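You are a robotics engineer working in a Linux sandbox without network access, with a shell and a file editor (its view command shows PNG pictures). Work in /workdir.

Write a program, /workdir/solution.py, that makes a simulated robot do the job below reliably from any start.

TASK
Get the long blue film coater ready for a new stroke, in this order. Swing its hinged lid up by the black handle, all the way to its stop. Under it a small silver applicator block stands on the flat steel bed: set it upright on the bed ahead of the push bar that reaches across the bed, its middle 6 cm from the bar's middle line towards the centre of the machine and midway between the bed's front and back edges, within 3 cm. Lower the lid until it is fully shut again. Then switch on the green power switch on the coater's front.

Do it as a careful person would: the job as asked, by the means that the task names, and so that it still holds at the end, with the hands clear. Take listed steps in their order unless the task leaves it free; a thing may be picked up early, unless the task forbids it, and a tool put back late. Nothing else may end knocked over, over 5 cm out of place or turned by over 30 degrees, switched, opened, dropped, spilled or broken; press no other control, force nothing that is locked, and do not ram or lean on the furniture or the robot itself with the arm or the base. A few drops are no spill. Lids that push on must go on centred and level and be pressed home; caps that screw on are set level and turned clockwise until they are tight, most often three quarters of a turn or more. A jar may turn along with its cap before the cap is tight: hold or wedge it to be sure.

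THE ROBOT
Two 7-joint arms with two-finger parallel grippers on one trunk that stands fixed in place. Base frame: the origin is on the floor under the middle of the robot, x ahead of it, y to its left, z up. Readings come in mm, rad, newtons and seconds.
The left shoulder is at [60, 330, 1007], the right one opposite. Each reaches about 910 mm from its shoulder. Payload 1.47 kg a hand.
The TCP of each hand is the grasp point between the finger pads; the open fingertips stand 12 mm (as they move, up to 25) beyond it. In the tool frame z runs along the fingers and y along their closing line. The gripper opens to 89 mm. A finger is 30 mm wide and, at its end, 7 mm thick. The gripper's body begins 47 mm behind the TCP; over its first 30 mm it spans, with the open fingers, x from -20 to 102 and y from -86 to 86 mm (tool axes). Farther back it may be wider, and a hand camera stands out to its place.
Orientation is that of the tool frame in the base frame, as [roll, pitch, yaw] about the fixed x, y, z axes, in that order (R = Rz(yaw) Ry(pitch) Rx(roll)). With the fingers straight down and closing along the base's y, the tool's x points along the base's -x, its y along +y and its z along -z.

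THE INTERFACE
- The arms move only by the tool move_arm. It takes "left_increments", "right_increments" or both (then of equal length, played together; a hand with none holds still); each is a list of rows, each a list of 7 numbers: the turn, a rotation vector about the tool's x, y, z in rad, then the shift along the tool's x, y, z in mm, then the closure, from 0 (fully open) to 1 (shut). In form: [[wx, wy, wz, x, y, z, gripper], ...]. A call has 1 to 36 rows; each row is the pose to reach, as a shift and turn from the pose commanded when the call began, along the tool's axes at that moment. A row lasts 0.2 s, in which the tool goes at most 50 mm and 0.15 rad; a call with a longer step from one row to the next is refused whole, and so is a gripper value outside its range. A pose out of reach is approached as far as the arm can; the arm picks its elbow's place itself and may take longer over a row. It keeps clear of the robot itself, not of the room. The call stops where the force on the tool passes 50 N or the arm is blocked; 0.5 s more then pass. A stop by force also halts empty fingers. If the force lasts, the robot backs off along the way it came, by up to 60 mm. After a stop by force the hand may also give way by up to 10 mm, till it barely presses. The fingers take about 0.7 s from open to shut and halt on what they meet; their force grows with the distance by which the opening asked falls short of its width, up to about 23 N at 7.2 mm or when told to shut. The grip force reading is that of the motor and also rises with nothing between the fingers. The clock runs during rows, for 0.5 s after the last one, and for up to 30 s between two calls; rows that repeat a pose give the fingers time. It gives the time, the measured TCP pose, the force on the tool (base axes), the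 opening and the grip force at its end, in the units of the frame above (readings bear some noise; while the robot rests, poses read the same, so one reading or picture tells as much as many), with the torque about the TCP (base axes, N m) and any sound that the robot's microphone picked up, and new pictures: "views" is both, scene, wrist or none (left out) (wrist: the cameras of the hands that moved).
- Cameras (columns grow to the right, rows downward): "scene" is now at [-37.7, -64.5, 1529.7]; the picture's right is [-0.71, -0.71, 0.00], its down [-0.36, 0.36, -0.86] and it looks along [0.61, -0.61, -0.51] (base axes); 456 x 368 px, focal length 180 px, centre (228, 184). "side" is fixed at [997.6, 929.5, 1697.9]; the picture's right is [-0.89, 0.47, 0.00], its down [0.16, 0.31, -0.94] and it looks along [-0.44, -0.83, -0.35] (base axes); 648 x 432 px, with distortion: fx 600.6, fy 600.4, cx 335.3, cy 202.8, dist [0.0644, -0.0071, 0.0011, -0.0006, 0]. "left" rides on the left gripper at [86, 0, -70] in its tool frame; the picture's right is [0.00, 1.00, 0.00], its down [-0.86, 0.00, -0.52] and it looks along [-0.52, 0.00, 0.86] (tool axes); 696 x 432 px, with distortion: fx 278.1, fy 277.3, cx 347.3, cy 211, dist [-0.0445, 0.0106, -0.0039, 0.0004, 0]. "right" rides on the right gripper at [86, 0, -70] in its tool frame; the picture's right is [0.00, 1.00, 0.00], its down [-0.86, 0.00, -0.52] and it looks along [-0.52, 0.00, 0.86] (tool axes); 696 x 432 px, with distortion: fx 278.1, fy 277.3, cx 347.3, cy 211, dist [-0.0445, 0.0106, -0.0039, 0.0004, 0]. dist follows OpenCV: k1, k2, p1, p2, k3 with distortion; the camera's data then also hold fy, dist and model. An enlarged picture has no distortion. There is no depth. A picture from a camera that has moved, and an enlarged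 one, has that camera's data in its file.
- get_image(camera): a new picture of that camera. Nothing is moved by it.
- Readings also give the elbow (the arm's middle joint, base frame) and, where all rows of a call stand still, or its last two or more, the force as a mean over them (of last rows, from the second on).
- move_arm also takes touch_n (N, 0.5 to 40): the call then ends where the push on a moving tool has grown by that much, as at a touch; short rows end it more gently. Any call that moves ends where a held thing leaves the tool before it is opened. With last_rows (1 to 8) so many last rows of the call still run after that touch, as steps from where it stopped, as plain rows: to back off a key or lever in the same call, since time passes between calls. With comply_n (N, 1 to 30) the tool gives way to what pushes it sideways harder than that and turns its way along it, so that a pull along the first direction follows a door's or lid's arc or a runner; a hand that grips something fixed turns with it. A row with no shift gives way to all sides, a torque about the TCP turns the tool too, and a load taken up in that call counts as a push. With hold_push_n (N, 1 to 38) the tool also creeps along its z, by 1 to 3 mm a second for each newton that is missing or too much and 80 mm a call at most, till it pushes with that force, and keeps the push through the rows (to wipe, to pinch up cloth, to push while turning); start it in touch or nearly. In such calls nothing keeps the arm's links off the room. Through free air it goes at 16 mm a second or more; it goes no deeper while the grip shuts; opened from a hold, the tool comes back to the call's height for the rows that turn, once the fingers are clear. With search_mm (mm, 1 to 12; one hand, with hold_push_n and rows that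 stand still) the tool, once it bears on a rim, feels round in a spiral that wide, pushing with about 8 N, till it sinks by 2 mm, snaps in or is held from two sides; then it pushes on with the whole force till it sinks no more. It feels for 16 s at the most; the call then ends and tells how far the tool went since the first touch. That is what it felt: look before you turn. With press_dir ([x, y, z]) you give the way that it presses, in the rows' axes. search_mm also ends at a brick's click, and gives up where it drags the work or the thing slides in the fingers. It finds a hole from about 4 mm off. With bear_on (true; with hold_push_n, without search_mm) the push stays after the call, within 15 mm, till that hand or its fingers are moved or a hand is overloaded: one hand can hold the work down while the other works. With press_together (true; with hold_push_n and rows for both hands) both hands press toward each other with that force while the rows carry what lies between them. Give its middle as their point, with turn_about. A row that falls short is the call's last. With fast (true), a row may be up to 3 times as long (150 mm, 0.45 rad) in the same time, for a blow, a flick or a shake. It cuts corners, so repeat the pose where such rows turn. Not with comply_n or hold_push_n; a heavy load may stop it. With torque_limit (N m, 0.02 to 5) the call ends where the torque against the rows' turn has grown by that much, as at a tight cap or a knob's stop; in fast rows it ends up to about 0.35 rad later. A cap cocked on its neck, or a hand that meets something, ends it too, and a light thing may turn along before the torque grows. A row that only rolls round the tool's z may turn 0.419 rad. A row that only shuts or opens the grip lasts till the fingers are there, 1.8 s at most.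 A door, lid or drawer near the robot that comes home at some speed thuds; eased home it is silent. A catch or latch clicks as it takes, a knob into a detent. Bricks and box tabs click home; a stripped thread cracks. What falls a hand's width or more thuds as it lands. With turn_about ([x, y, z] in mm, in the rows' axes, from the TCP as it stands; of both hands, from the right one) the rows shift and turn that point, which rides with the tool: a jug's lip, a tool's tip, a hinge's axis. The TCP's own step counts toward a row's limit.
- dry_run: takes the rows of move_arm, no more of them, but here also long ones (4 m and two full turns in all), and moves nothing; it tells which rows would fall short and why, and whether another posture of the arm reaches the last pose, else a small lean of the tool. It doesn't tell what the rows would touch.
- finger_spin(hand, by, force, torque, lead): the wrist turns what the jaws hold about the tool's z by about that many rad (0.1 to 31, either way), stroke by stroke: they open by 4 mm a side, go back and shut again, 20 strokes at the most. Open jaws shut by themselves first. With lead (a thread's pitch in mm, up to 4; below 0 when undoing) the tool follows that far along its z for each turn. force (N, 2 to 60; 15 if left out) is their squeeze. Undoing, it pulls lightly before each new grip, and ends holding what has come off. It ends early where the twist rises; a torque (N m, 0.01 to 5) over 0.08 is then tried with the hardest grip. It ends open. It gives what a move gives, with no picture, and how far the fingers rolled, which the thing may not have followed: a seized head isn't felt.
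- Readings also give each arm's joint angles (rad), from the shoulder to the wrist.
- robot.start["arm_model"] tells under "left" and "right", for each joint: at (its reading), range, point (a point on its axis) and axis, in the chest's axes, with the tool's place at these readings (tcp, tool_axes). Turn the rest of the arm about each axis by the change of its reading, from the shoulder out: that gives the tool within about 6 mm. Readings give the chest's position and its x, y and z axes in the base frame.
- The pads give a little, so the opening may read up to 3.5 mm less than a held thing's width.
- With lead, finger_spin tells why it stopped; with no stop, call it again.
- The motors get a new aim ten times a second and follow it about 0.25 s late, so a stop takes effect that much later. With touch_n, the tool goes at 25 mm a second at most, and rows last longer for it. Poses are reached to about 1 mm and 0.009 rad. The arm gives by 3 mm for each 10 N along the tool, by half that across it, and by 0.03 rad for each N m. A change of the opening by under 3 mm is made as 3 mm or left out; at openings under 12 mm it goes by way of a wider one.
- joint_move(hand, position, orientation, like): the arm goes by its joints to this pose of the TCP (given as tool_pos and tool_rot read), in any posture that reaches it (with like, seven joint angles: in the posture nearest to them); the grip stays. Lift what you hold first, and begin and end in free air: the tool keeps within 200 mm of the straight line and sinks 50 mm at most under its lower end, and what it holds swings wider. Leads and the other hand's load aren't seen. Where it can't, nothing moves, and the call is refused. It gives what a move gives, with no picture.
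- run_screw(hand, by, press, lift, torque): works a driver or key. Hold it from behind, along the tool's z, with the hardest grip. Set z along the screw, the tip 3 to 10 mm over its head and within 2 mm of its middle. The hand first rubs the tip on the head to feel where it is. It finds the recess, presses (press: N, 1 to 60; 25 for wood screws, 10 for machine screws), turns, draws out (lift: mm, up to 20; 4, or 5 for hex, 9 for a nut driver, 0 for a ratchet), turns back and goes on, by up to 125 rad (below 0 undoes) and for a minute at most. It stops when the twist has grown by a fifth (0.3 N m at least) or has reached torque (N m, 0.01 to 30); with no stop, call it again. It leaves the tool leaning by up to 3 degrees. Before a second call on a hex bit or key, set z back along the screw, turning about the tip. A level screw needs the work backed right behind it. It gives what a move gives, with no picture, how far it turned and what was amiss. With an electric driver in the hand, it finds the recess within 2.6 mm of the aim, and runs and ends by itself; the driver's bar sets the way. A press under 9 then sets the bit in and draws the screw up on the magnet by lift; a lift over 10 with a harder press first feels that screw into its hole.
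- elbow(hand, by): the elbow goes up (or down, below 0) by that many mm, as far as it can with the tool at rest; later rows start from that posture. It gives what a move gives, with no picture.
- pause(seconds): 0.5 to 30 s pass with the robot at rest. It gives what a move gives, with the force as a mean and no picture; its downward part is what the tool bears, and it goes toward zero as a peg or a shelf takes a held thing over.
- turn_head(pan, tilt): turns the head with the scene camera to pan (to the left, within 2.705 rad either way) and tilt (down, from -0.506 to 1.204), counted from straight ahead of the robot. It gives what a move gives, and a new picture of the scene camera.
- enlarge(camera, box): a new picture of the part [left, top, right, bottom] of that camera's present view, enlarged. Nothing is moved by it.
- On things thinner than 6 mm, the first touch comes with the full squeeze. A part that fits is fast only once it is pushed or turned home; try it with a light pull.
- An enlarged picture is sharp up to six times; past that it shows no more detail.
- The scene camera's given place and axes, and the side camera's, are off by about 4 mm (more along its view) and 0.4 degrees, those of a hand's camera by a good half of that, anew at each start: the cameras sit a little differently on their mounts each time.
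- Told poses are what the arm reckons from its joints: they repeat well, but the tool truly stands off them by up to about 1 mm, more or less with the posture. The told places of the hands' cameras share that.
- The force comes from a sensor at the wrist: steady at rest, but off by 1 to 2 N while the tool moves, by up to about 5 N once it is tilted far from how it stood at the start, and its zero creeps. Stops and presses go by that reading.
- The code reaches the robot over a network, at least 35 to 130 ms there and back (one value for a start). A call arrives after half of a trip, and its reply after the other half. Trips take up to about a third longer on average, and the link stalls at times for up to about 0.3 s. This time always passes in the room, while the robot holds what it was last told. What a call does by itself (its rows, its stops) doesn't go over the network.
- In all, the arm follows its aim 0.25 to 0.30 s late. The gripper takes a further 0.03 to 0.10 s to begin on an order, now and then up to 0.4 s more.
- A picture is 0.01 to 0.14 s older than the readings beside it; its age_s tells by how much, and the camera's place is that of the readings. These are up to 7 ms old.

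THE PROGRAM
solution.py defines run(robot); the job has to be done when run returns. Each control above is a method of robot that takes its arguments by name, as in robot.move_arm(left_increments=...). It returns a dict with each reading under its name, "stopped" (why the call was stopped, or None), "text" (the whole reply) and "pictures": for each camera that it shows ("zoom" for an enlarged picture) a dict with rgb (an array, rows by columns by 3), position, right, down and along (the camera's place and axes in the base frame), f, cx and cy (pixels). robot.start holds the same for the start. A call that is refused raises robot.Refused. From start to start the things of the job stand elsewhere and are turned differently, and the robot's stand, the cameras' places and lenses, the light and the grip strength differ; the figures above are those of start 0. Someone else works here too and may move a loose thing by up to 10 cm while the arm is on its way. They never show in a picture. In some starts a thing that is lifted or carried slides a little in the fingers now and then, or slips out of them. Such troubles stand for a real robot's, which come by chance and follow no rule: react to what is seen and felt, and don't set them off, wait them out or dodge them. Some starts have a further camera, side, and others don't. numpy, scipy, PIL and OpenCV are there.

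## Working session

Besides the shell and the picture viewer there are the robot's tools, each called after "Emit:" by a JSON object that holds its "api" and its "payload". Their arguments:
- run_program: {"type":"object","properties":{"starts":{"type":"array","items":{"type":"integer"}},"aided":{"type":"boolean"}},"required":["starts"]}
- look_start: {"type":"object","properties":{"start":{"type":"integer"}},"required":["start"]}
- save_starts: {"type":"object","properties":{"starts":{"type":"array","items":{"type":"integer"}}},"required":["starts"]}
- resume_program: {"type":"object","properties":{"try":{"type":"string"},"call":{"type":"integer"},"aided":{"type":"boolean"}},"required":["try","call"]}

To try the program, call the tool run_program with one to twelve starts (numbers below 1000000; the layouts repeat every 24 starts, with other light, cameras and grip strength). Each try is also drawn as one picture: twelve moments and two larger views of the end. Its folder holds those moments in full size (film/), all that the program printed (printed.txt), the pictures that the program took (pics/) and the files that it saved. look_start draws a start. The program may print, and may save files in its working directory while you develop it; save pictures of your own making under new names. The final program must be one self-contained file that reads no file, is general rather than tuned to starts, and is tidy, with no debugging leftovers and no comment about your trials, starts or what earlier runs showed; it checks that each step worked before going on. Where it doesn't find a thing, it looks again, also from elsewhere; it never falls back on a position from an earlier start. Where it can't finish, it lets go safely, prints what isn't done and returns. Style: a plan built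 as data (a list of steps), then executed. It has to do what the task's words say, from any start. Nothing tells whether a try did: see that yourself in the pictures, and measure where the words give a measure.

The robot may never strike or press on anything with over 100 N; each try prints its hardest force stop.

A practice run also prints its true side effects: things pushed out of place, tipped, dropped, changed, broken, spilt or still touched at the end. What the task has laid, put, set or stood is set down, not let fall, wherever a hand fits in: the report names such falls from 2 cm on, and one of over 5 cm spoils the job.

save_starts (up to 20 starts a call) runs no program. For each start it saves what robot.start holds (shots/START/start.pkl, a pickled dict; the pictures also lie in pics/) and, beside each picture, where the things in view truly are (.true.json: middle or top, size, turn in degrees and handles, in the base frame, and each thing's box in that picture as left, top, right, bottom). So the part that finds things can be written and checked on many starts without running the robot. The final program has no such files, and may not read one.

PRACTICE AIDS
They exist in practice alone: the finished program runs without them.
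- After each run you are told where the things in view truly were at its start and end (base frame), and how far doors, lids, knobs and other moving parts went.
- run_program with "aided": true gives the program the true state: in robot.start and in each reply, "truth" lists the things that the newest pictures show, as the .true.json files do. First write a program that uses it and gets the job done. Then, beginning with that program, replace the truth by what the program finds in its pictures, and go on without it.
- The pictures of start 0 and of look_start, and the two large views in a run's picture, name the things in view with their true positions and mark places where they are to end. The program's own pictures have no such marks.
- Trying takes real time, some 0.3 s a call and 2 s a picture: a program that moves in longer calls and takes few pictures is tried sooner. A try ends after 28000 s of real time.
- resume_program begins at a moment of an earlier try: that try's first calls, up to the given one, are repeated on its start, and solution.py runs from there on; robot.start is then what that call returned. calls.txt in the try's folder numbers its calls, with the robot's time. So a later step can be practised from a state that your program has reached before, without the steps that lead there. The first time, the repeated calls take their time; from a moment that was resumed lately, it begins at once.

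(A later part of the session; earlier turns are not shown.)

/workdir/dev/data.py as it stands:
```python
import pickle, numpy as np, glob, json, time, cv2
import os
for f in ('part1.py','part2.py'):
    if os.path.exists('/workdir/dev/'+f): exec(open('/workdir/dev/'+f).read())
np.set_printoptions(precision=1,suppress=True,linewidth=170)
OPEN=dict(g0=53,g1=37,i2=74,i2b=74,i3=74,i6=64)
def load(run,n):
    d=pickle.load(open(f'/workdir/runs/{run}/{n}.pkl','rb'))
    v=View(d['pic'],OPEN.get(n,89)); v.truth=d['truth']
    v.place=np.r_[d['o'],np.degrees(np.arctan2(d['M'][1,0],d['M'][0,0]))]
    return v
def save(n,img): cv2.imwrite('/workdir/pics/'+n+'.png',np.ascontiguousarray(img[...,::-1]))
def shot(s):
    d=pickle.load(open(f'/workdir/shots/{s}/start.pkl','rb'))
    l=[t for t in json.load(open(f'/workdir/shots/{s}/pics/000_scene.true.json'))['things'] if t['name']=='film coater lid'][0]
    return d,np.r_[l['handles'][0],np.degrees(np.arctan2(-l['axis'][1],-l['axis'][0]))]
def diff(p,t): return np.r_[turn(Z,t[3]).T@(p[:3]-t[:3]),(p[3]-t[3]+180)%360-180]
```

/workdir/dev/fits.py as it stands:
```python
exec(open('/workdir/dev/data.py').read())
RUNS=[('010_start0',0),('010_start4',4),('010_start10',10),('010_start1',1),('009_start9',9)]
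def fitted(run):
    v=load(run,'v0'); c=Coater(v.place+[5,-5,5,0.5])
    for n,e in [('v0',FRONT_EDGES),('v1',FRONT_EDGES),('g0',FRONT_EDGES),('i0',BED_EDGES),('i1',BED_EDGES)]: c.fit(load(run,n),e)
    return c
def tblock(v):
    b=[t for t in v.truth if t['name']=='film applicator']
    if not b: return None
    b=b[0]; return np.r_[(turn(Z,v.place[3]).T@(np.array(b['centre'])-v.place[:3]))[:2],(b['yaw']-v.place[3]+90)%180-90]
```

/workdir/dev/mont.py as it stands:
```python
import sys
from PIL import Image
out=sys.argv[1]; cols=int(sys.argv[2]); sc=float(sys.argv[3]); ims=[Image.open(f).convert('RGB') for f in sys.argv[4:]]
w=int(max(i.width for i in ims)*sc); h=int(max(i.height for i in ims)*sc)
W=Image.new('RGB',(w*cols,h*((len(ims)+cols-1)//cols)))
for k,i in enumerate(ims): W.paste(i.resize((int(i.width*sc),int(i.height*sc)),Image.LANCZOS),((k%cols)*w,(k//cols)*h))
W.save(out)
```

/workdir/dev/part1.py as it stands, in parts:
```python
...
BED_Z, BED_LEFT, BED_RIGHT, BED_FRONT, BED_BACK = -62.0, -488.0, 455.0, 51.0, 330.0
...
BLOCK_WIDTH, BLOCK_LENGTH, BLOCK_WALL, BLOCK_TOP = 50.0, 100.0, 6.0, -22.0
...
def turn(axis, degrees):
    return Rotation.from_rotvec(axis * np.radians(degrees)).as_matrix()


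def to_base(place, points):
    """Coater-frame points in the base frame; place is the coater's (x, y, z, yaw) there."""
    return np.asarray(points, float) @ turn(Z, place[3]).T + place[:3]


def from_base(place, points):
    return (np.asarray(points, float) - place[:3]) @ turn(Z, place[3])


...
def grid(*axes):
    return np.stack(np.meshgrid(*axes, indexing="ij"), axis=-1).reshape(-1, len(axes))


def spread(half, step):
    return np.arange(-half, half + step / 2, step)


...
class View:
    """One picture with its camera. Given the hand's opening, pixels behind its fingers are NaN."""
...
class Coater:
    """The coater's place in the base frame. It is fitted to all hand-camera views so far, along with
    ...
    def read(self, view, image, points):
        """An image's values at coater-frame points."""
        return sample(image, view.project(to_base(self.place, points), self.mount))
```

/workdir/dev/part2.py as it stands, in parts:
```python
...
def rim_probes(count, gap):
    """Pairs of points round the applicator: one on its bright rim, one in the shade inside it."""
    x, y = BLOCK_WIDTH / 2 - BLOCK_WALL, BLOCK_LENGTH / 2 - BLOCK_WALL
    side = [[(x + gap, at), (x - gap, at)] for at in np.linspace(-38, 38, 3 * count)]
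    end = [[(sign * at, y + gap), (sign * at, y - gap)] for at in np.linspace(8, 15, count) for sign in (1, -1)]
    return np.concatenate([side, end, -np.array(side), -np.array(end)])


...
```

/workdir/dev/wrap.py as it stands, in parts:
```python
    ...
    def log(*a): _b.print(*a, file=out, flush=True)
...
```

View /workdir/runs/011_start2/film.png

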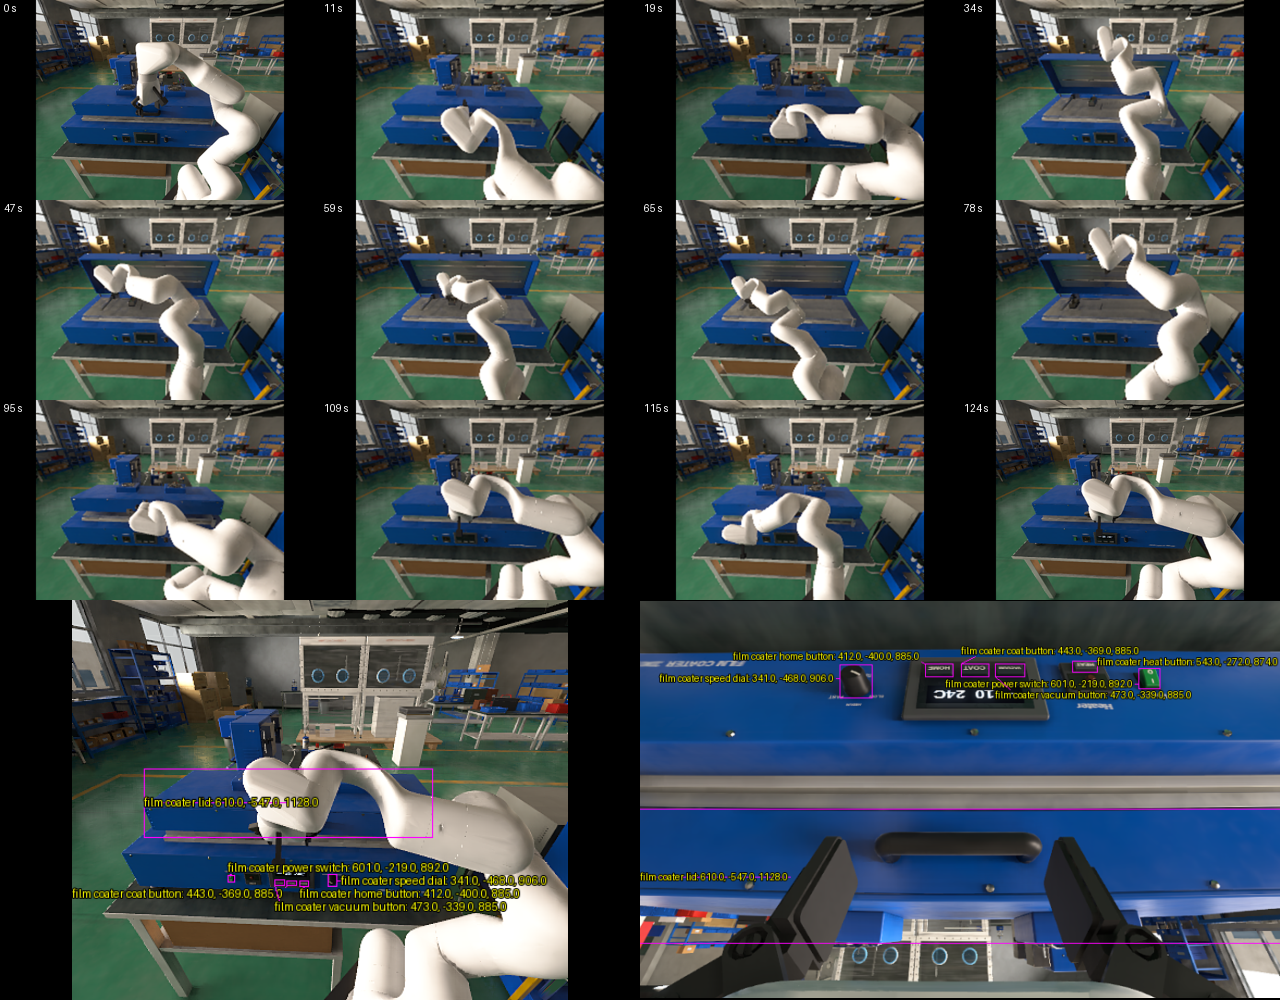

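Emit:
{"api": "run_program", "payload": {"starts": [1,3,4,5,6,7,9,20], "aided": true}}

```text
start 1: the program ran to its end; ended at 128 s after 70 calls; force stops 0; side effects: none; picture: runs/012_start1/film.png
truly, at the start (base frame, mm): film coater lid middle [575.0, -582.0, 1128.0], turned to -0.0 degrees (shut 0.0, open 75.0); film coater power switch middle [566.0, -255.0, 892.0], turned to -12.0 degrees (shut -12.0, open 12.0); film coater coat button middle [407.0, -405.0, 885.0], slid to -0.0 (shut 0.0, open 2.0); film coater home button middle [377.0, -435.0, 885.0], slid to -0.0 (shut 0.0, open 2.0); film coater vacuum button middle [438.0, -374.0, 885.0], slid to -0.0 (shut 0.0, open 2.0); film coater speed dial middle [306.0, -504.0, 906.0], turned to 0.0 degrees (shut 0.0, open 120.0); film coater heat button middle [507.0, -308.0, 874.0], slid to -0.0 (shut 0.0, open 2.0)
truly, at the end (base frame, mm): film coater lid middle [575.0, -582.0, 1128.0], turned to -0.0 degrees (shut 0.0, open 75.0); film coater power switch middle [566.0, -255.0, 892.0], turned to 12.0 degrees (shut -12.0, open 12.0); film coater coat button middle [407.0, -405.0, 885.0], slid to -0.0 (shut 0.0, open 2.0); film coater home button middle [377.0, -435.0, 885.0], slid to -0.0 (shut 0.0, open 2.0); film coater speed dial middle [306.0, -504.0, 906.0], turned to 0.0 degrees (shut 0.0, open 120.0); film coater vacuum button middle [438.0, -374.0, 885.0], slid to -0.0 (shut 0.0, open 2.0); film coater heat button middle [507.0, -308.0, 874.0], slid to -0.0 (shut 0.0, open 2.0)
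truly, parts that move: film coater lid turns from 0 (shut) to 75 (open) degrees: -0 at the start, -0 to 75 on the way, -0 at the end; film coater power switch turns from -12 (shut) to 12 (open) degrees: -12 at the start, -12 to 12 on the way, 12 at the end; film coater coat button slides from 0 (shut) to 2 (open) mm: -0 at the start, -0 to -0 on the way, -0 at the end; film coater home button slides from 0 (shut) to 2 (open) mm: -0 at the start, -0 to -0 on the way, -0 at the end; film coater vacuum button slides from 0 (shut) to 2 (open) mm: -0 at the start, -0 to -0 on the way, -0 at the end; film coater speed dial turns from 0 (shut) to 120 (open) degrees: 0 at the start, 0 to 0 on the way, 0 at the end; film coater heat button slides from 0 (shut) to 2 (open) mm: -0 at the start, -0 to -0 on the way, -0 at the end; film coater push bar slides from 0 (shut) to 200 (open) mm: 0 at the start, 0 to 0 on the way, 0 at the end
Done: locate the coater.
Done: swing the lid up to its stop.
The applicator stands 3 mm from its place.
Done: set the applicator ahead of the push bar.
Done: lower the lid until it is shut.
Done: switch on the power.

start 3: the program ran to its end; ended at 132 s after 76 calls; force stops 0; side effects: none; picture: runs/012_start3/film.png
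truly, at the start (base frame, mm): film coater lid middle [575.0, -582.0, 1128.0], turned to -0.0 degrees (shut 0.0, open 75.0); film coater power switch middle [566.0, -255.0, 892.0], turned to -12.0 degrees (shut -12.0, open 12.0); film coater coat button middle [407.0, -405.0, 885.0], slid to -0.0 (shut 0.0, open 2.0); film coater home button middle [377.0, -435.0, 885.0], slid to -0.0 (shut 0.0, open 2.0); film coater vacuum button middle [438.0, -374.0, 885.0], slid to -0.0 (shut 0.0, open 2.0); film coater speed dial middle [306.0, -504.0, 906.0], turned to 0.0 degrees (shut 0.0, open 120.0); film coater heat button middle [507.0, -308.0, 874.0], slid to -0.0 (shut 0.0, open 2.0)
truly, at the end (base frame, mm): film coater lid middle [575.0, -582.0, 1128.0], turned to -0.0 degrees (shut 0.0, open 75.0); film coater power switch middle [566.0, -255.0, 892.0], turned to 12.0 degrees (shut -12.0, open 12.0); film coater coat button middle [407.0, -405.0, 885.0], slid to -0.0 (shut 0.0, open 2.0); film coater home button middle [377.0, -435.0, 885.0], slid to -0.0 (shut 0.0, open 2.0); film coater vacuum button middle [438.0, -374.0, 885.0], slid to -0.0 (shut 0.0, open 2.0); film coater speed dial middle [306.0, -504.0, 906.0], turned to 0.0 degrees (shut 0.0, open 120.0); film coater heat button middle [507.0, -308.0, 874.0], slid to -0.0 (shut 0.0, open 2.0)
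truly, parts that move: film coater lid turns from 0 (shut) to 75 (open) degrees: -0 at the start, -0 to 75 on the way, -0 at the end; film coater power switch turns from -12 (shut) to 12 (open) degrees: -12 at the start, -12 to 12 on the way, 12 at the end; film coater coat button slides from 0 (shut) to 2 (open) mm: -0 at the start, -0 to -0 on the way, -0 at the end; film coater home button slides from 0 (shut) to 2 (open) mm: -0 at the start, -0 to -0 on the way, -0 at the end; film coater vacuum button slides from 0 (shut) to 2 (open) mm: -0 at the start, -0 to -0 on the way, -0 at the end; film coater speed dial turns from 0 (shut) to 120 (open) degrees: 0 at the start, 0 to 0 on the way, 0 at the end; film coater heat button slides from 0 (shut) to 2 (open) mm: -0 at the start, -0 to -0 on the way, -0 at the end; film coater push bar slides from 0 (shut) to 200 (open) mm: 0 at the start, 0 to 0 on the way, 0 at the end
Done: locate the coater.
Done: swing the lid up to its stop.
The applicator stands 2 mm from its place.
Done: set the applicator ahead of the push bar.
Done: lower the lid until it is shut.
Done: switch on the power.

start 4: the program ran to its end; ended at 128 s after 69 calls; force stops 0; side effects: none; picture: runs/012_start4/film.png
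truly, at the start (base frame, mm): film coater lid middle [547.0, 610.0, 1128.0], turned to -0.0 degrees (shut 0.0, open 75.0); film coater power switch middle [219.0, 601.0, 892.0], turned to -12.0 degrees (shut -12.0, open 12.0); film coater heat button middle [272.0, 543.0, 874.0], slid to -0.0 (shut 0.0, open 2.0); film coater vacuum button middle [339.0, 473.0, 885.0], slid to -0.0 (shut 0.0, open 2.0)
truly, at the end (base frame, mm): film coater lid middle [547.0, 610.0, 1128.0], turned to -0.0 degrees (shut 0.0, open 75.0); film coater power switch middle [219.0, 601.0, 892.0], turned to 12.0 degrees (shut -12.0, open 12.0); film coater coat button middle [369.0, 443.0, 885.0], slid to -0.0 (shut 0.0, open 2.0); film coater home button middle [400.0, 412.0, 885.0], slid to -0.0 (shut 0.0, open 2.0); film coater speed dial middle [468.0, 341.0, 906.0], turned to 0.0 degrees (shut 0.0, open 120.0); film coater vacuum button middle [339.0, 473.0, 885.0], slid to -0.0 (shut 0.0, open 2.0); film coater heat button middle [272.0, 543.0, 874.0], slid to -0.0 (shut 0.0, open 2.0)
truly, parts that move: film coater lid turns from 0 (shut) to 75 (open) degrees: -0 at the start, -0 to 75 on the way, -0 at the end; film coater power switch turns from -12 (shut) to 12 (open) degrees: -12 at the start, -12 to 12 on the way, 12 at the end; film coater heat button slides from 0 (shut) to 2 (open) mm: -0 at the start, -0 to -0 on the way, -0 at the end; film coater vacuum button slides from 0 (shut) to 2 (open) mm: -0 at the start, -0 to -0 on the way, -0 at the end; film coater speed dial turns from 0 (shut) to 120 (open) degrees: 0 at the start, 0 to 0 on the way, 0 at the end; film coater coat button slides from 0 (shut) to 2 (open) mm: -0 at the start, -0 to -0 on the way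, -0 at the end; film coater home button slides from 0 (shut) to 2 (open) mm: -0 at the start, -0 to -0 on the way, -0 at the end; film coater push bar slides from 0 (shut) to 200 (open) mm: 0 at the start, 0 to 0 on the way, 0 at the end
Done: locate the coater.
Done: swing the lid up to its stop.
The applicator stands 2 mm from its place.
Done: set the applicator ahead of the push bar.
Done: lower the lid until it is shut.
Done: switch on the power.

start 5: the program ran to its end; ended at 125 s after 70 calls; force stops 0; side effects: none; picture: runs/012_start5/film.png
truly, at the start (base frame, mm): film coater lid middle [575.0, -582.0, 1128.0], turned to -0.0 degrees (shut 0.0, open 75.0); film coater power switch middle [566.0, -255.0, 892.0], turned to -12.0 degrees (shut -12.0, open 12.0); film coater coat button middle [407.0, -405.0, 885.0], slid to -0.0 (shut 0.0, open 2.0); film coater home button middle [377.0, -435.0, 885.0], slid to -0.0 (shut 0.0, open 2.0); film coater vacuum button middle [438.0, -374.0, 885.0], slid to -0.0 (shut 0.0, open 2.0); film coater speed dial middle [306.0, -504.0, 906.0], turned to 0.0 degrees (shut 0.0, open 120.0); film coater heat button middle [507.0, -308.0, 874.0], slid to -0.0 (shut 0.0, open 2.0)
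truly, at the end (base frame, mm): film coater lid middle [575.0, -582.0, 1128.0], turned to -0.0 degrees (shut 0.0, open 75.0); film coater power switch middle [566.0, -255.0, 892.0], turned to 12.0 degrees (shut -12.0, open 12.0); film coater coat button middle [407.0, -405.0, 885.0], slid to -0.0 (shut 0.0, open 2.0); film coater home button middle [377.0, -435.0, 885.0], slid to -0.0 (shut 0.0, open 2.0); film coater speed dial middle [306.0, -504.0, 906.0], turned to 0.0 degrees (shut 0.0, open 120.0); film coater vacuum button middle [438.0, -374.0, 885.0], slid to -0.0 (shut 0.0, open 2.0); film coater heat button middle [507.0, -308.0, 874.0], slid to -0.0 (shut 0.0, open 2.0)
truly, parts that move: film coater lid turns from 0 (shut) to 75 (open) degrees: -0 at the start, -0 to 75 on the way, -0 at the end; film coater power switch turns from -12 (shut) to 12 (open) degrees: -12 at the start, -12 to 12 on the way, 12 at the end; film coater coat button slides from 0 (shut) to 2 (open) mm: -0 at the start, -0 to -0 on the way, -0 at the end; film coater home button slides from 0 (shut) to 2 (open) mm: -0 at the start, -0 to -0 on the way, -0 at the end; film coater vacuum button slides from 0 (shut) to 2 (open) mm: -0 at the start, -0 to -0 on the way, -0 at the end; film coater speed dial turns from 0 (shut) to 120 (open) degrees: 0 at the start, 0 to 0 on the way, 0 at the end; film coater heat button slides from 0 (shut) to 2 (open) mm: -0 at the start, -0 to -0 on the way, -0 at the end; film coater push bar slides from 0 (shut) to 200 (open) mm: 0 at the start, 0 to 0 on the way, 0 at the end
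Done: locate the coater.
Done: swing the lid up to its stop.
The applicator stands 1 mm from its place.
Done: set the applicator ahead of the push bar.
Done: lower the lid until it is shut.
Done: switch on the power.

start 6: the program ran to its end; ended at 148 s after 87 calls; force stops 0; side effects: none; picture: runs/012_start6/film.png
truly, at the start (base frame, mm): film coater lid middle [575.0, -582.0, 1128.0], turned to -0.0 degrees (shut 0.0, open 75.0); film coater power switch middle [566.0, -255.0, 892.0], turned to -12.0 degrees (shut -12.0, open 12.0); film coater coat button middle [407.0, -405.0, 885.0], slid to -0.0 (shut 0.0, open 2.0); film coater home button middle [377.0, -435.0, 885.0], slid to -0.0 (shut 0.0, open 2.0); film coater vacuum button middle [438.0, -374.0, 885.0], slid to -0.0 (shut 0.0, open 2.0); film coater speed dial middle [306.0, -504.0, 906.0], turned to 0.0 degrees (shut 0.0, open 120.0); film coater heat button middle [507.0, -308.0, 874.0], slid to -0.0 (shut 0.0, open 2.0)
truly, at the end (base frame, mm): film coater lid middle [688.0, -695.0, 1251.0], turned to 75.0 degrees (shut 0.0, open 75.0); film applicator middle [730.0, -476.0, 1050.0], turned -135.0 degrees; film coater starting mark top [767.0, -371.0, 1038.0], turned -135.0 degrees; film coater power switch middle [566.0, -255.0, 892.0], turned to -12.0 degrees (shut -12.0, open 12.0); film coater push bar middle [831.0, -343.0, 1055.0], slid to 0.0 (shut 0.0, open 200.0); film coater heat button middle [507.0, -308.0, 874.0], slid to -0.0 (shut 0.0, open 2.0); film coater vacuum button middle [438.0, -374.0, 885.0], slid to -0.0 (shut 0.0, open 2.0)
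truly, parts that move: film coater lid turns from 0 (shut) to 75 (open) degrees: -0 at the start, -0 to 75 on the way, 75 at the end; film coater power switch turns from -12 (shut) to 12 (open) degrees: -12 at the start, -12 to -12 on the way, -12 at the end; film coater coat button slides from 0 (shut) to 2 (open) mm: -0 at the start, -0 to -0 on the way, -0 at the end; film coater home button slides from 0 (shut) to 2 (open) mm: -0 at the start, -0 to -0 on the way, -0 at the end; film coater vacuum button slides from 0 (shut) to 2 (open) mm: -0 at the start, -0 to -0 on the way, -0 at the end; film coater speed dial turns from 0 (shut) to 120 (open) degrees: 0 at the start, 0 to 0 on the way, 0 at the end; film coater heat button slides from 0 (shut) to 2 (open) mm: -0 at the start, -0 to -0 on the way, -0 at the end; film coater push bar slides from 0 (shut) to 200 (open) mm: 0 at the start, 0 to 0 on the way, 0 at the end
Done: locate the coater.
Done: swing the lid up to its stop.
Could not yet set the applicator ahead of the push bar: the applicator has moved.
Could not yet set the applicator ahead of the push bar: the applicator has moved.
Could not yet set the applicator ahead of the push bar: the applicator has moved.
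Could not yet set the applicator ahead of the push bar: the applicator has moved.
Could not yet set the applicator ahead of the push bar: the applicator has moved.
Could not yet set the applicator ahead of the push bar: the applicator has moved.
Could not yet set the applicator ahead of the push bar: the applicator has moved.
Not done: set the applicator ahead of the push bar; lower the lid until it is shut; switch on the power.

start 7: the program ran to its end; ended at 120 s after 70 calls; force stops 0; side effects: none; picture: runs/012_start7/film.png
truly, at the start (base frame, mm): film coater lid middle [575.0, -582.0, 1128.0], turned to -0.0 degrees (shut 0.0, open 75.0); film coater power switch middle [566.0, -255.0, 892.0], turned to -12.0 degrees (shut -12.0, open 12.0); film coater coat button middle [407.0, -405.0, 885.0], slid to -0.0 (shut 0.0, open 2.0); film coater home button middle [377.0, -435.0, 885.0], slid to -0.0 (shut 0.0, open 2.0); film coater vacuum button middle [438.0, -374.0, 885.0], slid to -0.0 (shut 0.0, open 2.0); film coater speed dial middle [306.0, -504.0, 906.0], turned to 0.0 degrees (shut 0.0, open 120.0); film coater heat button middle [507.0, -308.0, 874.0], slid to -0.0 (shut 0.0, open 2.0)
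truly, at the end (base frame, mm): film coater lid middle [575.0, -582.0, 1128.0], turned to -0.0 degrees (shut 0.0, open 75.0); film coater power switch middle [566.0, -255.0, 892.0], turned to 12.0 degrees (shut -12.0, open 12.0); film coater coat button middle [407.0, -405.0, 885.0], slid to -0.0 (shut 0.0, open 2.0); film coater home button middle [377.0, -435.0, 885.0], slid to -0.0 (shut 0.0, open 2.0); film coater speed dial middle [306.0, -504.0, 906.0], turned to 0.0 degrees (shut 0.0, open 120.0); film coater vacuum button middle [438.0, -374.0, 885.0], slid to -0.0 (shut 0.0, open 2.0); film coater heat button middle [507.0, -308.0, 874.0], slid to -0.0 (shut 0.0, open 2.0)
truly, parts that move: film coater lid turns from 0 (shut) to 75 (open) degrees: -0 at the start, -0 to 75 on the way, -0 at the end; film coater power switch turns from -12 (shut) to 12 (open) degrees: -12 at the start, -12 to 12 on the way, 12 at the end; film coater coat button slides from 0 (shut) to 2 (open) mm: -0 at the start, -0 to -0 on the way, -0 at the end; film coater home button slides from 0 (shut) to 2 (open) mm: -0 at the start, -0 to -0 on the way, -0 at the end; film coater vacuum button slides from 0 (shut) to 2 (open) mm: -0 at the start, -0 to -0 on the way, -0 at the end; film coater speed dial turns from 0 (shut) to 120 (open) degrees: 0 at the start, 0 to 0 on the way, 0 at the end; film coater heat button slides from 0 (shut) to 2 (open) mm: -0 at the start, -0 to -0 on the way, -0 at the end; film coater push bar slides from 0 (shut) to 200 (open) mm: 0 at the start, 0 to 0 on the way, 0 at the end
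Done: locate the coater.
Done: swing the lid up to its stop.
The applicator stands 1 mm from its place.
Done: set the applicator ahead of the push bar.
Done: lower the lid until it is shut.
Done: switch on the power.

start 9: the program ran to its end; ended at 119 s after 73 calls; force stops 0; side effects: none; picture: runs/012_start9/film.png
truly, at the start (base frame, mm): film coater lid middle [618.0, 539.0, 1128.0], turned to -0.0 degrees (shut 0.0, open 75.0); film coater power switch middle [290.0, 530.0, 892.0], turned to -12.0 degrees (shut -12.0, open 12.0); film coater vacuum button middle [410.0, 403.0, 885.0], slid to -0.0 (shut 0.0, open 2.0); film coater coat button middle [440.0, 372.0, 885.0], slid to -0.0 (shut 0.0, open 2.0); film coater home button middle [470.0, 342.0, 885.0], slid to -0.0 (shut 0.0, open 2.0); film coater heat button middle [343.0, 472.0, 874.0], slid to -0.0 (shut 0.0, open 2.0); film coater speed dial middle [539.0, 270.0, 906.0], turned to 0.0 degrees (shut 0.0, open 120.0)
truly, at the end (base frame, mm): film coater lid middle [618.0, 539.0, 1128.0], turned to -0.0 degrees (shut 0.0, open 75.0); film coater power switch middle [290.0, 530.0, 892.0], turned to 12.0 degrees (shut -12.0, open 12.0); film coater coat button middle [440.0, 372.0, 885.0], slid to -0.0 (shut 0.0, open 2.0); film coater home button middle [470.0, 342.0, 885.0], slid to -0.0 (shut 0.0, open 2.0); film coater vacuum button middle [410.0, 403.0, 885.0], slid to -0.0 (shut 0.0, open 2.0); film coater speed dial middle [539.0, 270.0, 906.0], turned to 0.0 degrees (shut 0.0, open 120.0); film coater heat button middle [343.0, 472.0, 874.0], slid to -0.0 (shut 0.0, open 2.0)
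truly, parts that move: film coater lid turns from 0 (shut) to 75 (open) degrees: -0 at the start, -0 to 75 on the way, -0 at the end; film coater power switch turns from -12 (shut) to 12 (open) degrees: -12 at the start, -12 to 12 on the way, 12 at the end; film coater vacuum button slides from 0 (shut) to 2 (open) mm: -0 at the start, -0 to -0 on the way, -0 at the end; film coater coat button slides from 0 (shut) to 2 (open) mm: -0 at the start, -0 to -0 on the way, -0 at the end; film coater home button slides from 0 (shut) to 2 (open) mm: -0 at the start, -0 to -0 on the way, -0 at the end; film coater heat button slides from 0 (shut) to 2 (open) mm: -0 at the start, -0 to -0 on the way, -0 at the end; film coater speed dial turns from 0 (shut) to 120 (open) degrees: 0 at the start, 0 to 0 on the way, 0 at the end; film coater push bar slides from 0 (shut) to 200 (open) mm: 0 at the start, 0 to 0 on the way, 0 at the end
Done: locate the coater.
Done: swing the lid up to its stop.
The applicator stands 6 mm from its place.
Done: set the applicator ahead of the push bar.
Done: lower the lid until it is shut.
Done: switch on the power.

start 20: the program ran to its end; ended at 125 s after 69 calls; force stops 0; side effects: none; picture: runs/012_start20/film.png
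truly, at the start (base frame, mm): film coater lid middle [610.0, -547.0, 1128.0], turned to -0.0 degrees (shut 0.0, open 75.0); film coater power switch middle [601.0, -219.0, 892.0], turned to -12.0 degrees (shut -12.0, open 12.0); film coater speed dial middle [341.0, -468.0, 906.0], turned to 0.0 degrees (shut 0.0, open 120.0); film coater home button middle [412.0, -400.0, 885.0], slid to -0.0 (shut 0.0, open 2.0); film coater coat button middle [443.0, -369.0, 885.0], slid to -0.0 (shut 0.0, open 2.0); film coater vacuum button middle [473.0, -339.0, 885.0], slid to -0.0 (shut 0.0, open 2.0); film coater heat button middle [543.0, -272.0, 874.0], slid to -0.0 (shut 0.0, open 2.0)
truly, at the end (base frame, mm): film coater lid middle [610.0, -547.0, 1128.0], turned to -0.0 degrees (shut 0.0, open 75.0); film coater power switch middle [601.0, -219.0, 892.0], turned to 12.0 degrees (shut -12.0, open 12.0); film coater coat button middle [443.0, -369.0, 885.0], slid to -0.0 (shut 0.0, open 2.0); film coater home button middle [412.0, -400.0, 885.0], slid to -0.0 (shut 0.0, open 2.0); film coater vacuum button middle [473.0, -339.0, 885.0], slid to -0.0 (shut 0.0, open 2.0); film coater speed dial middle [341.0, -468.0, 906.0], turned to 0.0 degrees (shut 0.0, open 120.0); film coater heat button middle [543.0, -272.0, 874.0], slid to -0.0 (shut 0.0, open 2.0)
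truly, parts that move: film coater lid turns from 0 (shut) to 75 (open) degrees: -0 at the start, -0 to 75 on the way, -0 at the end; film coater power switch turns from -12 (shut) to 12 (open) degrees: -12 at the start, -12 to 12 on the way, 12 at the end; film coater speed dial turns from 0 (shut) to 120 (open) degrees: 0 at the start, 0 to 0 on the way, 0 at the end; film coater home button slides from 0 (shut) to 2 (open) mm: -0 at the start, -0 to -0 on the way, -0 at the end; film coater coat button slides from 0 (shut) to 2 (open) mm: -0 at the start, -0 to -0 on the way, -0 at the end; film coater vacuum button slides from 0 (shut) to 2 (open) mm: -0 at the start, -0 to -0 on the way, -0 at the end; film coater heat button slides from 0 (shut) to 2 (open) mm: -0 at the start, -0 to -0 on the way, -0 at the end; film coater push bar slides from 0 (shut) to 200 (open) mm: 0 at the start, 0 to 0 on the way, 0 at the end
Done: locate the coater.
Done: swing the lid up to its stop.
The applicator stands 7 mm from its place.
Done: set the applicator ahead of the push bar.
Done: lower the lid until it is shut.
Done: switch on the power.
```

```bash
cd /workdir && grep -E "find_block" runs/012_start6/log.txt | head -6 | sed -E 's/ +/ /g'; for s in 1 3 4 5 7 9 20; do echo "== $s"; grep -E "find_block|stopped in.*blocked|False|None" runs/012_start$s/log.txt | sed -E 's/ +/ /g; s/find_block \[[^]]*\]//'; done; ls runs/012_start6/pics | grep png | head -14 | tr '\n' ' '; python dev/mont.py pics/m.png 3 0.7 runs/012_start6/pics/0{25,28,30}_right.png || true
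```

```text
 26 find_block [-198. 236. -1.] [-198. 236. -1.] 0.95 1.00 true [-197. 239.8 -43.3] 0.1
 29 find_block [-198. 237.5 0. ] [-198. 237.5 0. ] 1.00 1.00 true [-197. 239.8 -43.3] 0.1
 31 find_block [-197.5 257.5 0. ] [-197.5 257.5 0. ] 0.88 1.00 true [-197. 239.8 -43.3] 0.1
 35 find_block [-198. 236. -1.] [-198. 236. -1.] 0.97 1.00 true [-197.1 239.6 -43.2] 0.1
 38 find_block [-198.5 237.5 0. ] [-198.5 237.5 0. ] 1.00 1.00 true [-197.1 239.6 -43.2] 0.1
 40 find_block [-198. 257.5 0. ] [-198. 257.5 0. ] 0.82 1.00 true [-197.1 239.6 -43.2] 0.1
== 1
 26  [-179.5 192.5 0. ] 0.97 1.00 true [-179.3 195.5 -42.3] -0.0
 29  [-179.5 194. 0. ] 1.00 1.00 true [-179.3 195.5 -42.3] -0.0
 31  [-178.5 194.5 1. ] 1.00 0.75 true [-179.3 195.5 -42.3] -0.0
 42  [-304. 188. 0.] 0.90 1.00 true [-303.8 191.3 -42.3] -0.0
== 3
 26  [-155.5 207. -1. ] 1.00 1.00 true [-154.3 208.9 -43. ] 0.1
 29 find_block None [-305. 298.5 -86. ] 0.72 1.00 true [-212.3 222.9 -43. ] -2.9
 32  [-213. 223.5 -4. ] 0.95 1.00 true [-212.1 223. -43.2] -2.9
 35  [-213. 222.5 -3. ] 1.00 1.00 true [-212.1 223. -43.2] -2.9
 37  [-212. 229.5 -3. ] 1.00 0.80 true [-212.1 223. -43.2] -2.9
 48  [-304.5 190. 0. ] 0.90 1.00 true [-303.4 190.6 -42.9] 0.2
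== 4
 26  [-202. 256. 0.] 0.95 1.00 true [-199.8 259.4 -42.1] -0.1
 29  [-202.5 257.5 0. ] 1.00 1.00 true [-199.8 259.4 -42.1] -0.1
 31 find_block None [-202.5 276.5 0. ] 0.62 1.00 true [-199.8 259.4 -42.1] -0.1
 42  [-305. 192. 0.] 0.88 1.00 true [-303.9 193.9 -43. ] -0.1
== 5
 26  [-217.5 190. 0. ] 1.00 0.90 true [-217.3 192.6 -44. ] -0.0
 29  [-218. 190. 0.] 1.00 1.00 true [-217.3 192.6 -44. ] -0.0
 31  [-217.5 197. -1. ] 1.00 0.80 true [-217.3 192.6 -44. ] -0.0
 42  [-302.5 191.5 0. ] 0.88 1.00 true [-302.2 194. -43.9] -0.0
== 7
 26  [-260.5 258. 0. ] 0.85 1.00 true [-258.7 258.7 -41.7] 0.1
 29  [-260. 257. 0.] 0.95 1.00 true [-258.7 258.7 -41.7] 0.1
 31  [-260. 258. 0.] 1.00 0.75 true [-258.7 258.7 -41.7] 0.1
 42  [-303.5 189.5 2. ] 0.90 1.00 true [-301.8 191.5 -42.7] 0.1
== 9
 26  [-189.5 229.5 -1. ] 1.00 1.00 true [-188.2 231.8 -40.1] 0.1
 29  [-215.5 183. 0. ] 0.86 0.90 true [-217.1 181.5 -40.1] -0.9
 31  [-218. 179.5 0. ] 1.00 1.00 true [-217.1 180.1 -40.1] -0.9
 33  [-218. 180. -1.] 1.00 1.00 true [-217.1 180.1 -40.1] -0.9
 35  [-218. 189. -1.] 0.95 1.00 true [-217.1 180.1 -40.1] -0.9
 46  [-306.5 196. 2. ] 0.88 1.00 true [-304.8 189.9 -40.1] 1.1
== 20
 25  [-125. 234. 0.] 0.97 1.00 true [-122.8 238.5 -41.2] -0.1
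 28  [-125. 235.5 0. ] 1.00 1.00 true [-122.8 238.5 -41.2] -0.1
 30  [-125. 236.5 0. ] 1.00 0.75 true [-122.8 238.5 -41.2] -0.1
 41  [-305. 197. 1.] 0.88 1.00 true [-301.8 192.9 -41.3] -0.1
000_left.png 000_right.png 000_scene.png 000_side.png 005_right.png 007_right.png 012_right.png 026_right.png 033_right.png 036_right.png 039_right.png 044_right.png 047_right.png 050_right.png Traceback (most recent call last):
  File "/workdir/dev/mont.py", line 3, in <module>
    out=sys.argv[1]; cols=int(sys.argv[2]); sc=float(sys.argv[3]); ims=[Image.open(f).convert('RGB') for f in sys.argv[4:]]
                                                                        ~~~~~~~~~~^^^
    fp = builtins.open(filename, "rb")
FileNotFoundError: [Errno 2] No such file or directory: 'runs/012_start6/pics/025_right.png'
```

```bash
cd /workdir && python dev/mont.py pics/m.png 3 0.7 runs/012_start6/pics/0{26,33,36}_right.png runs/012_start3/pics/026_right.png $(ls runs/012_start3/pics/03*_right.png | head -2)
```

```text
(no output)
```

View /workdir/pics/m.png

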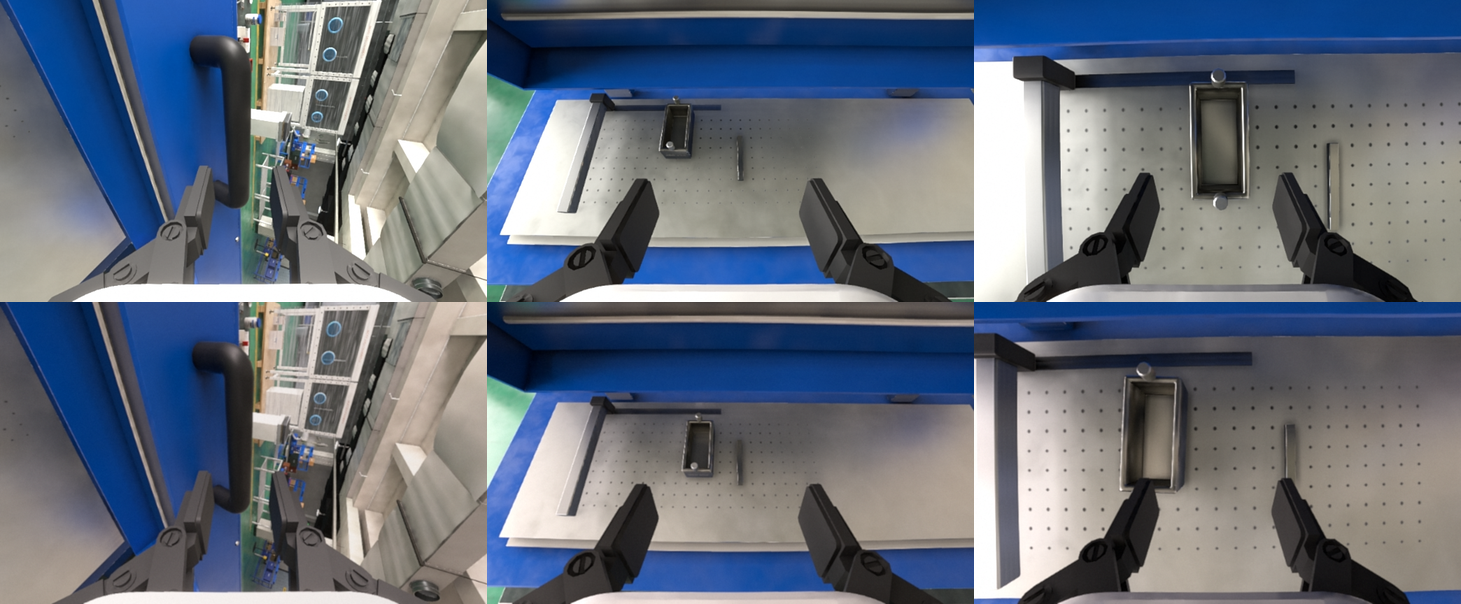

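```bash
cd /workdir && cat > dev/ds.py <<'EOF'
exec(open('/workdir/dev/data.py').read())
def dataset(pattern='/workdir/runs/01[1-9]_*/p*.pkl',close=False):
    out=[]
    for f in sorted(glob.glob(pattern)):
        d=pickle.load(open(f,'rb'))
        b=[t for t in d['truth'] or [] if t['name']=='film applicator']
        if not b: continue
        c=Coater(d['place']); c.mount=d['mount']; v=View(d['pic'],float(d['width']))
        cam=from_base(c.place,v.position)
        if cam[2]>330 or (cam[2]<100 and not close): continue
        if 'start6/' in f and int(f[-7:-4])>40 and '012_' in f: continue
        t=np.r_[from_base(c.place,b[0]['centre'])[:2],(b[0]['yaw']-c.place[3]+90)%180-90]
        out.append((f[14:-4],c,v,t))
    return out
EOF
cat > dev/tb4.py <<'EOF'
exec(open('/workdir/dev/ds.py').read())
D=dataset()
exec(open('/workdir/dev/fits.py').read().split('\n',1)[1])
for run,s in RUNS:
    c=fitted(run)
    for n in ['i0','i1','i2','i6','i7']:
        v=load(run,n); t=tblock(v); t[:2]=from_base(c.place,to_base(v.place,[t[0],t[1],0]))[:2]; D.append((run+n,c,v,t))
pickle.dump([(n,c.place,c.mount,v.picture,v.grey,t) for n,c,v,t in D],open('/tmp/blocks.pkl','wb'))
ims=[]
for n,c,v,t in D[:36]:
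    pts=grid(spread(42,0.6),spread(72,0.6),[0])@turn(Z,t[2]).T+[t[0],t[1],BLOCK_TOP]
    L=c.read(v,v.light,pts).reshape(141,241)
    ims.append(np.nan_to_num((np.exp(L)-12)*1.4).T[::-1].clip(0,255).astype(np.uint8))
while len(ims)%9: ims.append(ims[0]*0)
cv2.imwrite('/workdir/pics/m.png',np.vstack([np.hstack(ims[i:i+9]) for i in range(0,len(ims),9)])); print(len(D))
EOF
python dev/tb4.py
```

```text
57
```

View /workdir/pics/m.png

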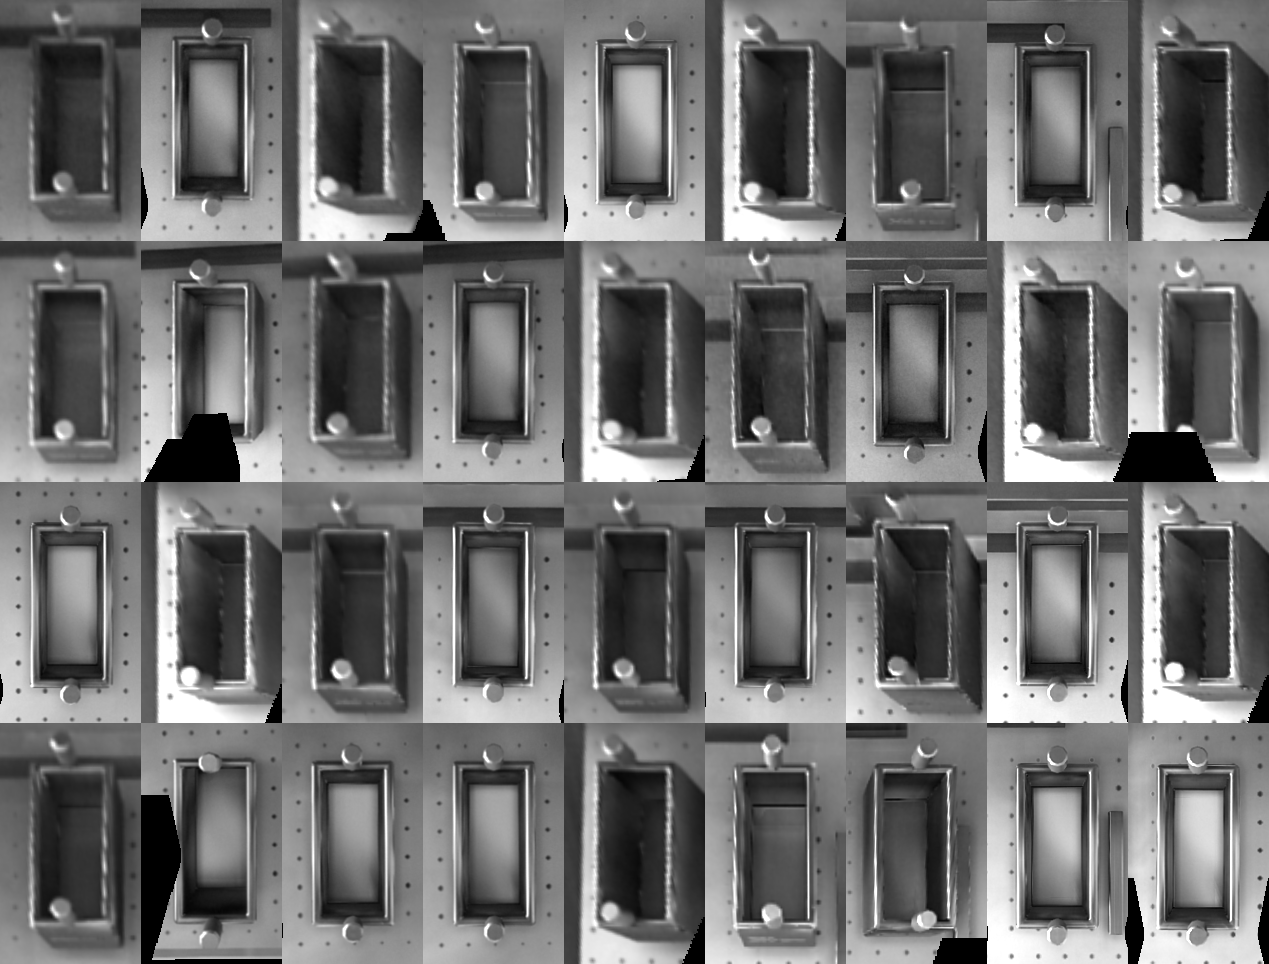

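```bash
cd /workdir && cat > dev/tb5.py <<'EOF'
exec(open('/workdir/dev/data.py').read())
D=[]
for n,pl,m,pic,grey,t in pickle.load(open('/tmp/blocks.pkl','rb')):
    c=Coater(pl); c.mount=m; v=View(pic); v.grey=grey; v.light=np.log(grey+12); D.append((n,c,v,t))
def rim(inset,gap,count=4):
    x,y=25-inset,50-inset
    side=[[(x+gap,a,-22),(x-gap,a,-22)] for a in np.linspace(-38,38,3*count)]
    end=[[(s*a,y+gap,-22),(s*a,y-gap,-22)] for a in np.linspace(7,15,count) for s in (1,-1)]
    h=np.concatenate([side,end]); return np.concatenate([h,h*(-1,-1,1)])
def knobs(r0=3.3,r1=6.7):
    return np.array([[(r*np.cos(a),e*47+r*np.sin(a),-3) for r in (r0,r1)] for e in (1,-1) for a in np.arange(12)*np.pi/6])
def steps(c,v,poses,pr):
    T=Rotation.from_euler('z',poses[:,2:],degrees=True).as_matrix()
    L=c.read(v,v.light,pr.reshape(-1,3)@T.transpose(0,2,1)+(poses*(1,1,0))[:,None]); return L[:,0::2]-L[:,1::2]
def cands(coater,view,N=6):
    cell, margin = 2.0, 28
    xs, ys = np.arange(BED_LEFT - 30, BED_RIGHT + 30, cell), np.arange(BED_FRONT - 40, BED_BACK + 40, cell)
    light = coater.read(view, view.light, grid(xs, ys, [BLOCK_TOP])).reshape(len(xs), len(ys))
    def shifted(offset):
        i, j = np.rint(offset / cell).astype(int) + margin
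        return light[i:i + len(xs) - 2 * margin, j:j + len(ys) - 2 * margin]
    C=[]
    for yaw in np.arange(-90, 90, 5.0):
        probes = rim_probes(2, 2.7) @ turn(Z, yaw)[:2, :2].T
        votes = sum(np.nan_to_num(np.clip(shifted(a) - shifted(b), -0.4, 0.4)) for a, b in probes)
        for k in range(3):
            i, j = np.unravel_index(votes.argmax(), votes.shape)
            C.append((votes[i, j], xs[i + margin], ys[j + margin], yaw)); votes[max(0,i-6):i+7,max(0,j-6):j+7]=-9
    return np.array(sorted(C,reverse=True)[:N])[:,1:]
F={'rim':(rim(6,2.7),0),'rimf':(rim(6,1.5),0),'out':(rim(0,1.7),1),'knob':(knobs(),1),'knobs':(knobs(),0)}
res=[]
for n,c,v,t in D:
    C=cands(c,v,10); P=np.concatenate([p+grid(spread(6,1),spread(8,1),spread(4,2)) for p in C])
    f={}
    for k,(pr,ab) in F.items():
        s=steps(c,v,P,pr); s=np.tanh(2.5*(np.abs(s) if ab else s)); f[k]=np.nan_to_num(s,nan=0.3).mean(1)
    res.append((n,P,t,f))
pickle.dump(res,open('/tmp/res.pkl','wb'))
for w in [dict(rim=1),dict(rim=.5,rimf=.5),dict(rim=.6,knob=.4),dict(rim=.6,knobs=.4),dict(rim=.5,knobs=.5),dict(rim=.4,rimf=.2,knobs=.4),dict(rim=.5,knob=.25,out=.25),dict(rim=.5,knobs=.3,out=.2),dict(rim=.3,rimf=.2,knobs=.3,out=.2)]:
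    tr=[];fa=[];er=[]
    for n,P,t,f in res:
        s=sum(f[k]*x for k,x in w.items()); d=np.linalg.norm(P[:,:2]-t[:2],axis=1); near=(d<12)&(abs(P[:,2]-t[2])<10)
        if not near.any(): tr.append(0); er.append([99,99,99]); fa.append(s.max()); continue
        tr.append(s[near].max()); fa.append(s[~near&(d>25)].max(initial=0)); er.append(P[near][s[near].argmax()]-t)
    tr,fa,er=map(np.array,(tr,fa,er)); ok=er[:,0]<99
    print(w,'true',np.sort(tr)[:5].round(2).tolist(),'false',np.sort(fa)[-4:].round(2).tolist(),'maxerr',abs(er[ok]).max(0),'mean',er[ok].mean(0),'sd',er[ok].std(0))
print([res[i][0] for i in np.argsort(tr)[:5]])
EOF
python dev/tb5.py
```

```text
{'rim': 1} true [0.7099999785423279, 0.800000011920929, 0.800000011920929, 0.800000011920929, 0.8100000023841858] false [0.6200000047683716, 0.6299999952316284, 0.6299999952316284, 0.6399999856948853] maxerr [4.1 8.5 3. ] mean [-1.6 -1.8  0.1] sd [1.2 2.7 0.9]
{'rim': 0.5, 'rimf': 0.5} true [0.5699999928474426, 0.6800000071525574, 0.6899999976158142, 0.6899999976158142, 0.699999988079071] false [0.5699999928474426, 0.5799999833106995, 0.5899999737739563, 0.5899999737739563] maxerr [3.8 7.5 3.9] mean [-0.9 -1.7  0. ] sd [1.2 2.2 1. ]
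{'rim': 0.6, 'knob': 0.4} true [0.6200000047683716, 0.6499999761581421, 0.6499999761581421, 0.6499999761581421, 0.6800000071525574] false [0.5400000214576721, 0.550000011920929, 0.550000011920929, 0.5699999928474426] maxerr [4.1 4.7 2.9] mean [-1.3 -1.8  0.4] sd [1.2 1.5 0.8]
{'rim': 0.6, 'knobs': 0.4} true [0.6000000238418579, 0.6100000143051147, 0.6200000047683716, 0.6200000047683716, 0.6399999856948853] false [0.4300000071525574, 0.4300000071525574, 0.4399999976158142, 0.46000000834465027] maxerr [4.1 4.2 1.1] mean [-1.6 -2.   0.2] sd [1.1 1.4 0.6]
{'rim': 0.5, 'knobs': 0.5} true [0.550000011920929, 0.5699999928474426, 0.5699999928474426, 0.5799999833106995, 0.5799999833106995] false [0.4099999964237213, 0.4099999964237213, 0.41999998688697815, 0.41999998688697815] maxerr [4.1 4.2 1.1] mean [-1.6 -1.9  0.2] sd [1.1 1.3 0.6]
{'rim': 0.4, 'rimf': 0.2, 'knobs': 0.4} true [0.5400000214576721, 0.5400000214576721, 0.5600000023841858, 0.5699999928474426, 0.5899999737739563] false [0.4099999964237213, 0.4099999964237213, 0.4099999964237213, 0.4300000071525574] maxerr [3.6 4.7 2. ] mean [-1.3 -1.9  0.2] sd [1.1 1.4 0.7]
{'rim': 0.5, 'knob': 0.25, 'out': 0.25} true [0.6000000238418579, 0.6100000143051147, 0.6200000047683716, 0.6200000047683716, 0.6399999856948853] false [0.4699999988079071, 0.47999998927116394, 0.47999998927116394, 0.49000000953674316] maxerr [3.3 4.  2.1] mean [-1.  -1.6  0.4] sd [1.3 1.3 1. ]
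{'rim': 0.5, 'knobs': 0.3, 'out': 0.2} true [0.5699999928474426, 0.5899999737739563, 0.6000000238418579, 0.6100000143051147, 0.6100000143051147] false [0.4000000059604645, 0.4000000059604645, 0.4000000059604645, 0.4300000071525574] maxerr [3.6 4.  1.2] mean [-1.5 -1.8  0.3] sd [1.1 1.3 0.6]
{'rim': 0.3, 'rimf': 0.2, 'knobs': 0.3, 'out': 0.2} true [0.5400000214576721, 0.5400000214576721, 0.5400000214576721, 0.550000011920929, 0.5799999833106995] false [0.3700000047683716, 0.3799999952316284, 0.38999998569488525, 0.4099999964237213] maxerr [3.6 3.7 1.2] mean [-1.2 -1.8  0.2] sd [1.2 1.2 0.7]
['010_start4i7', '009_start9i7', '010_start1i2', '010_start1i6', '010_start0i7']
```

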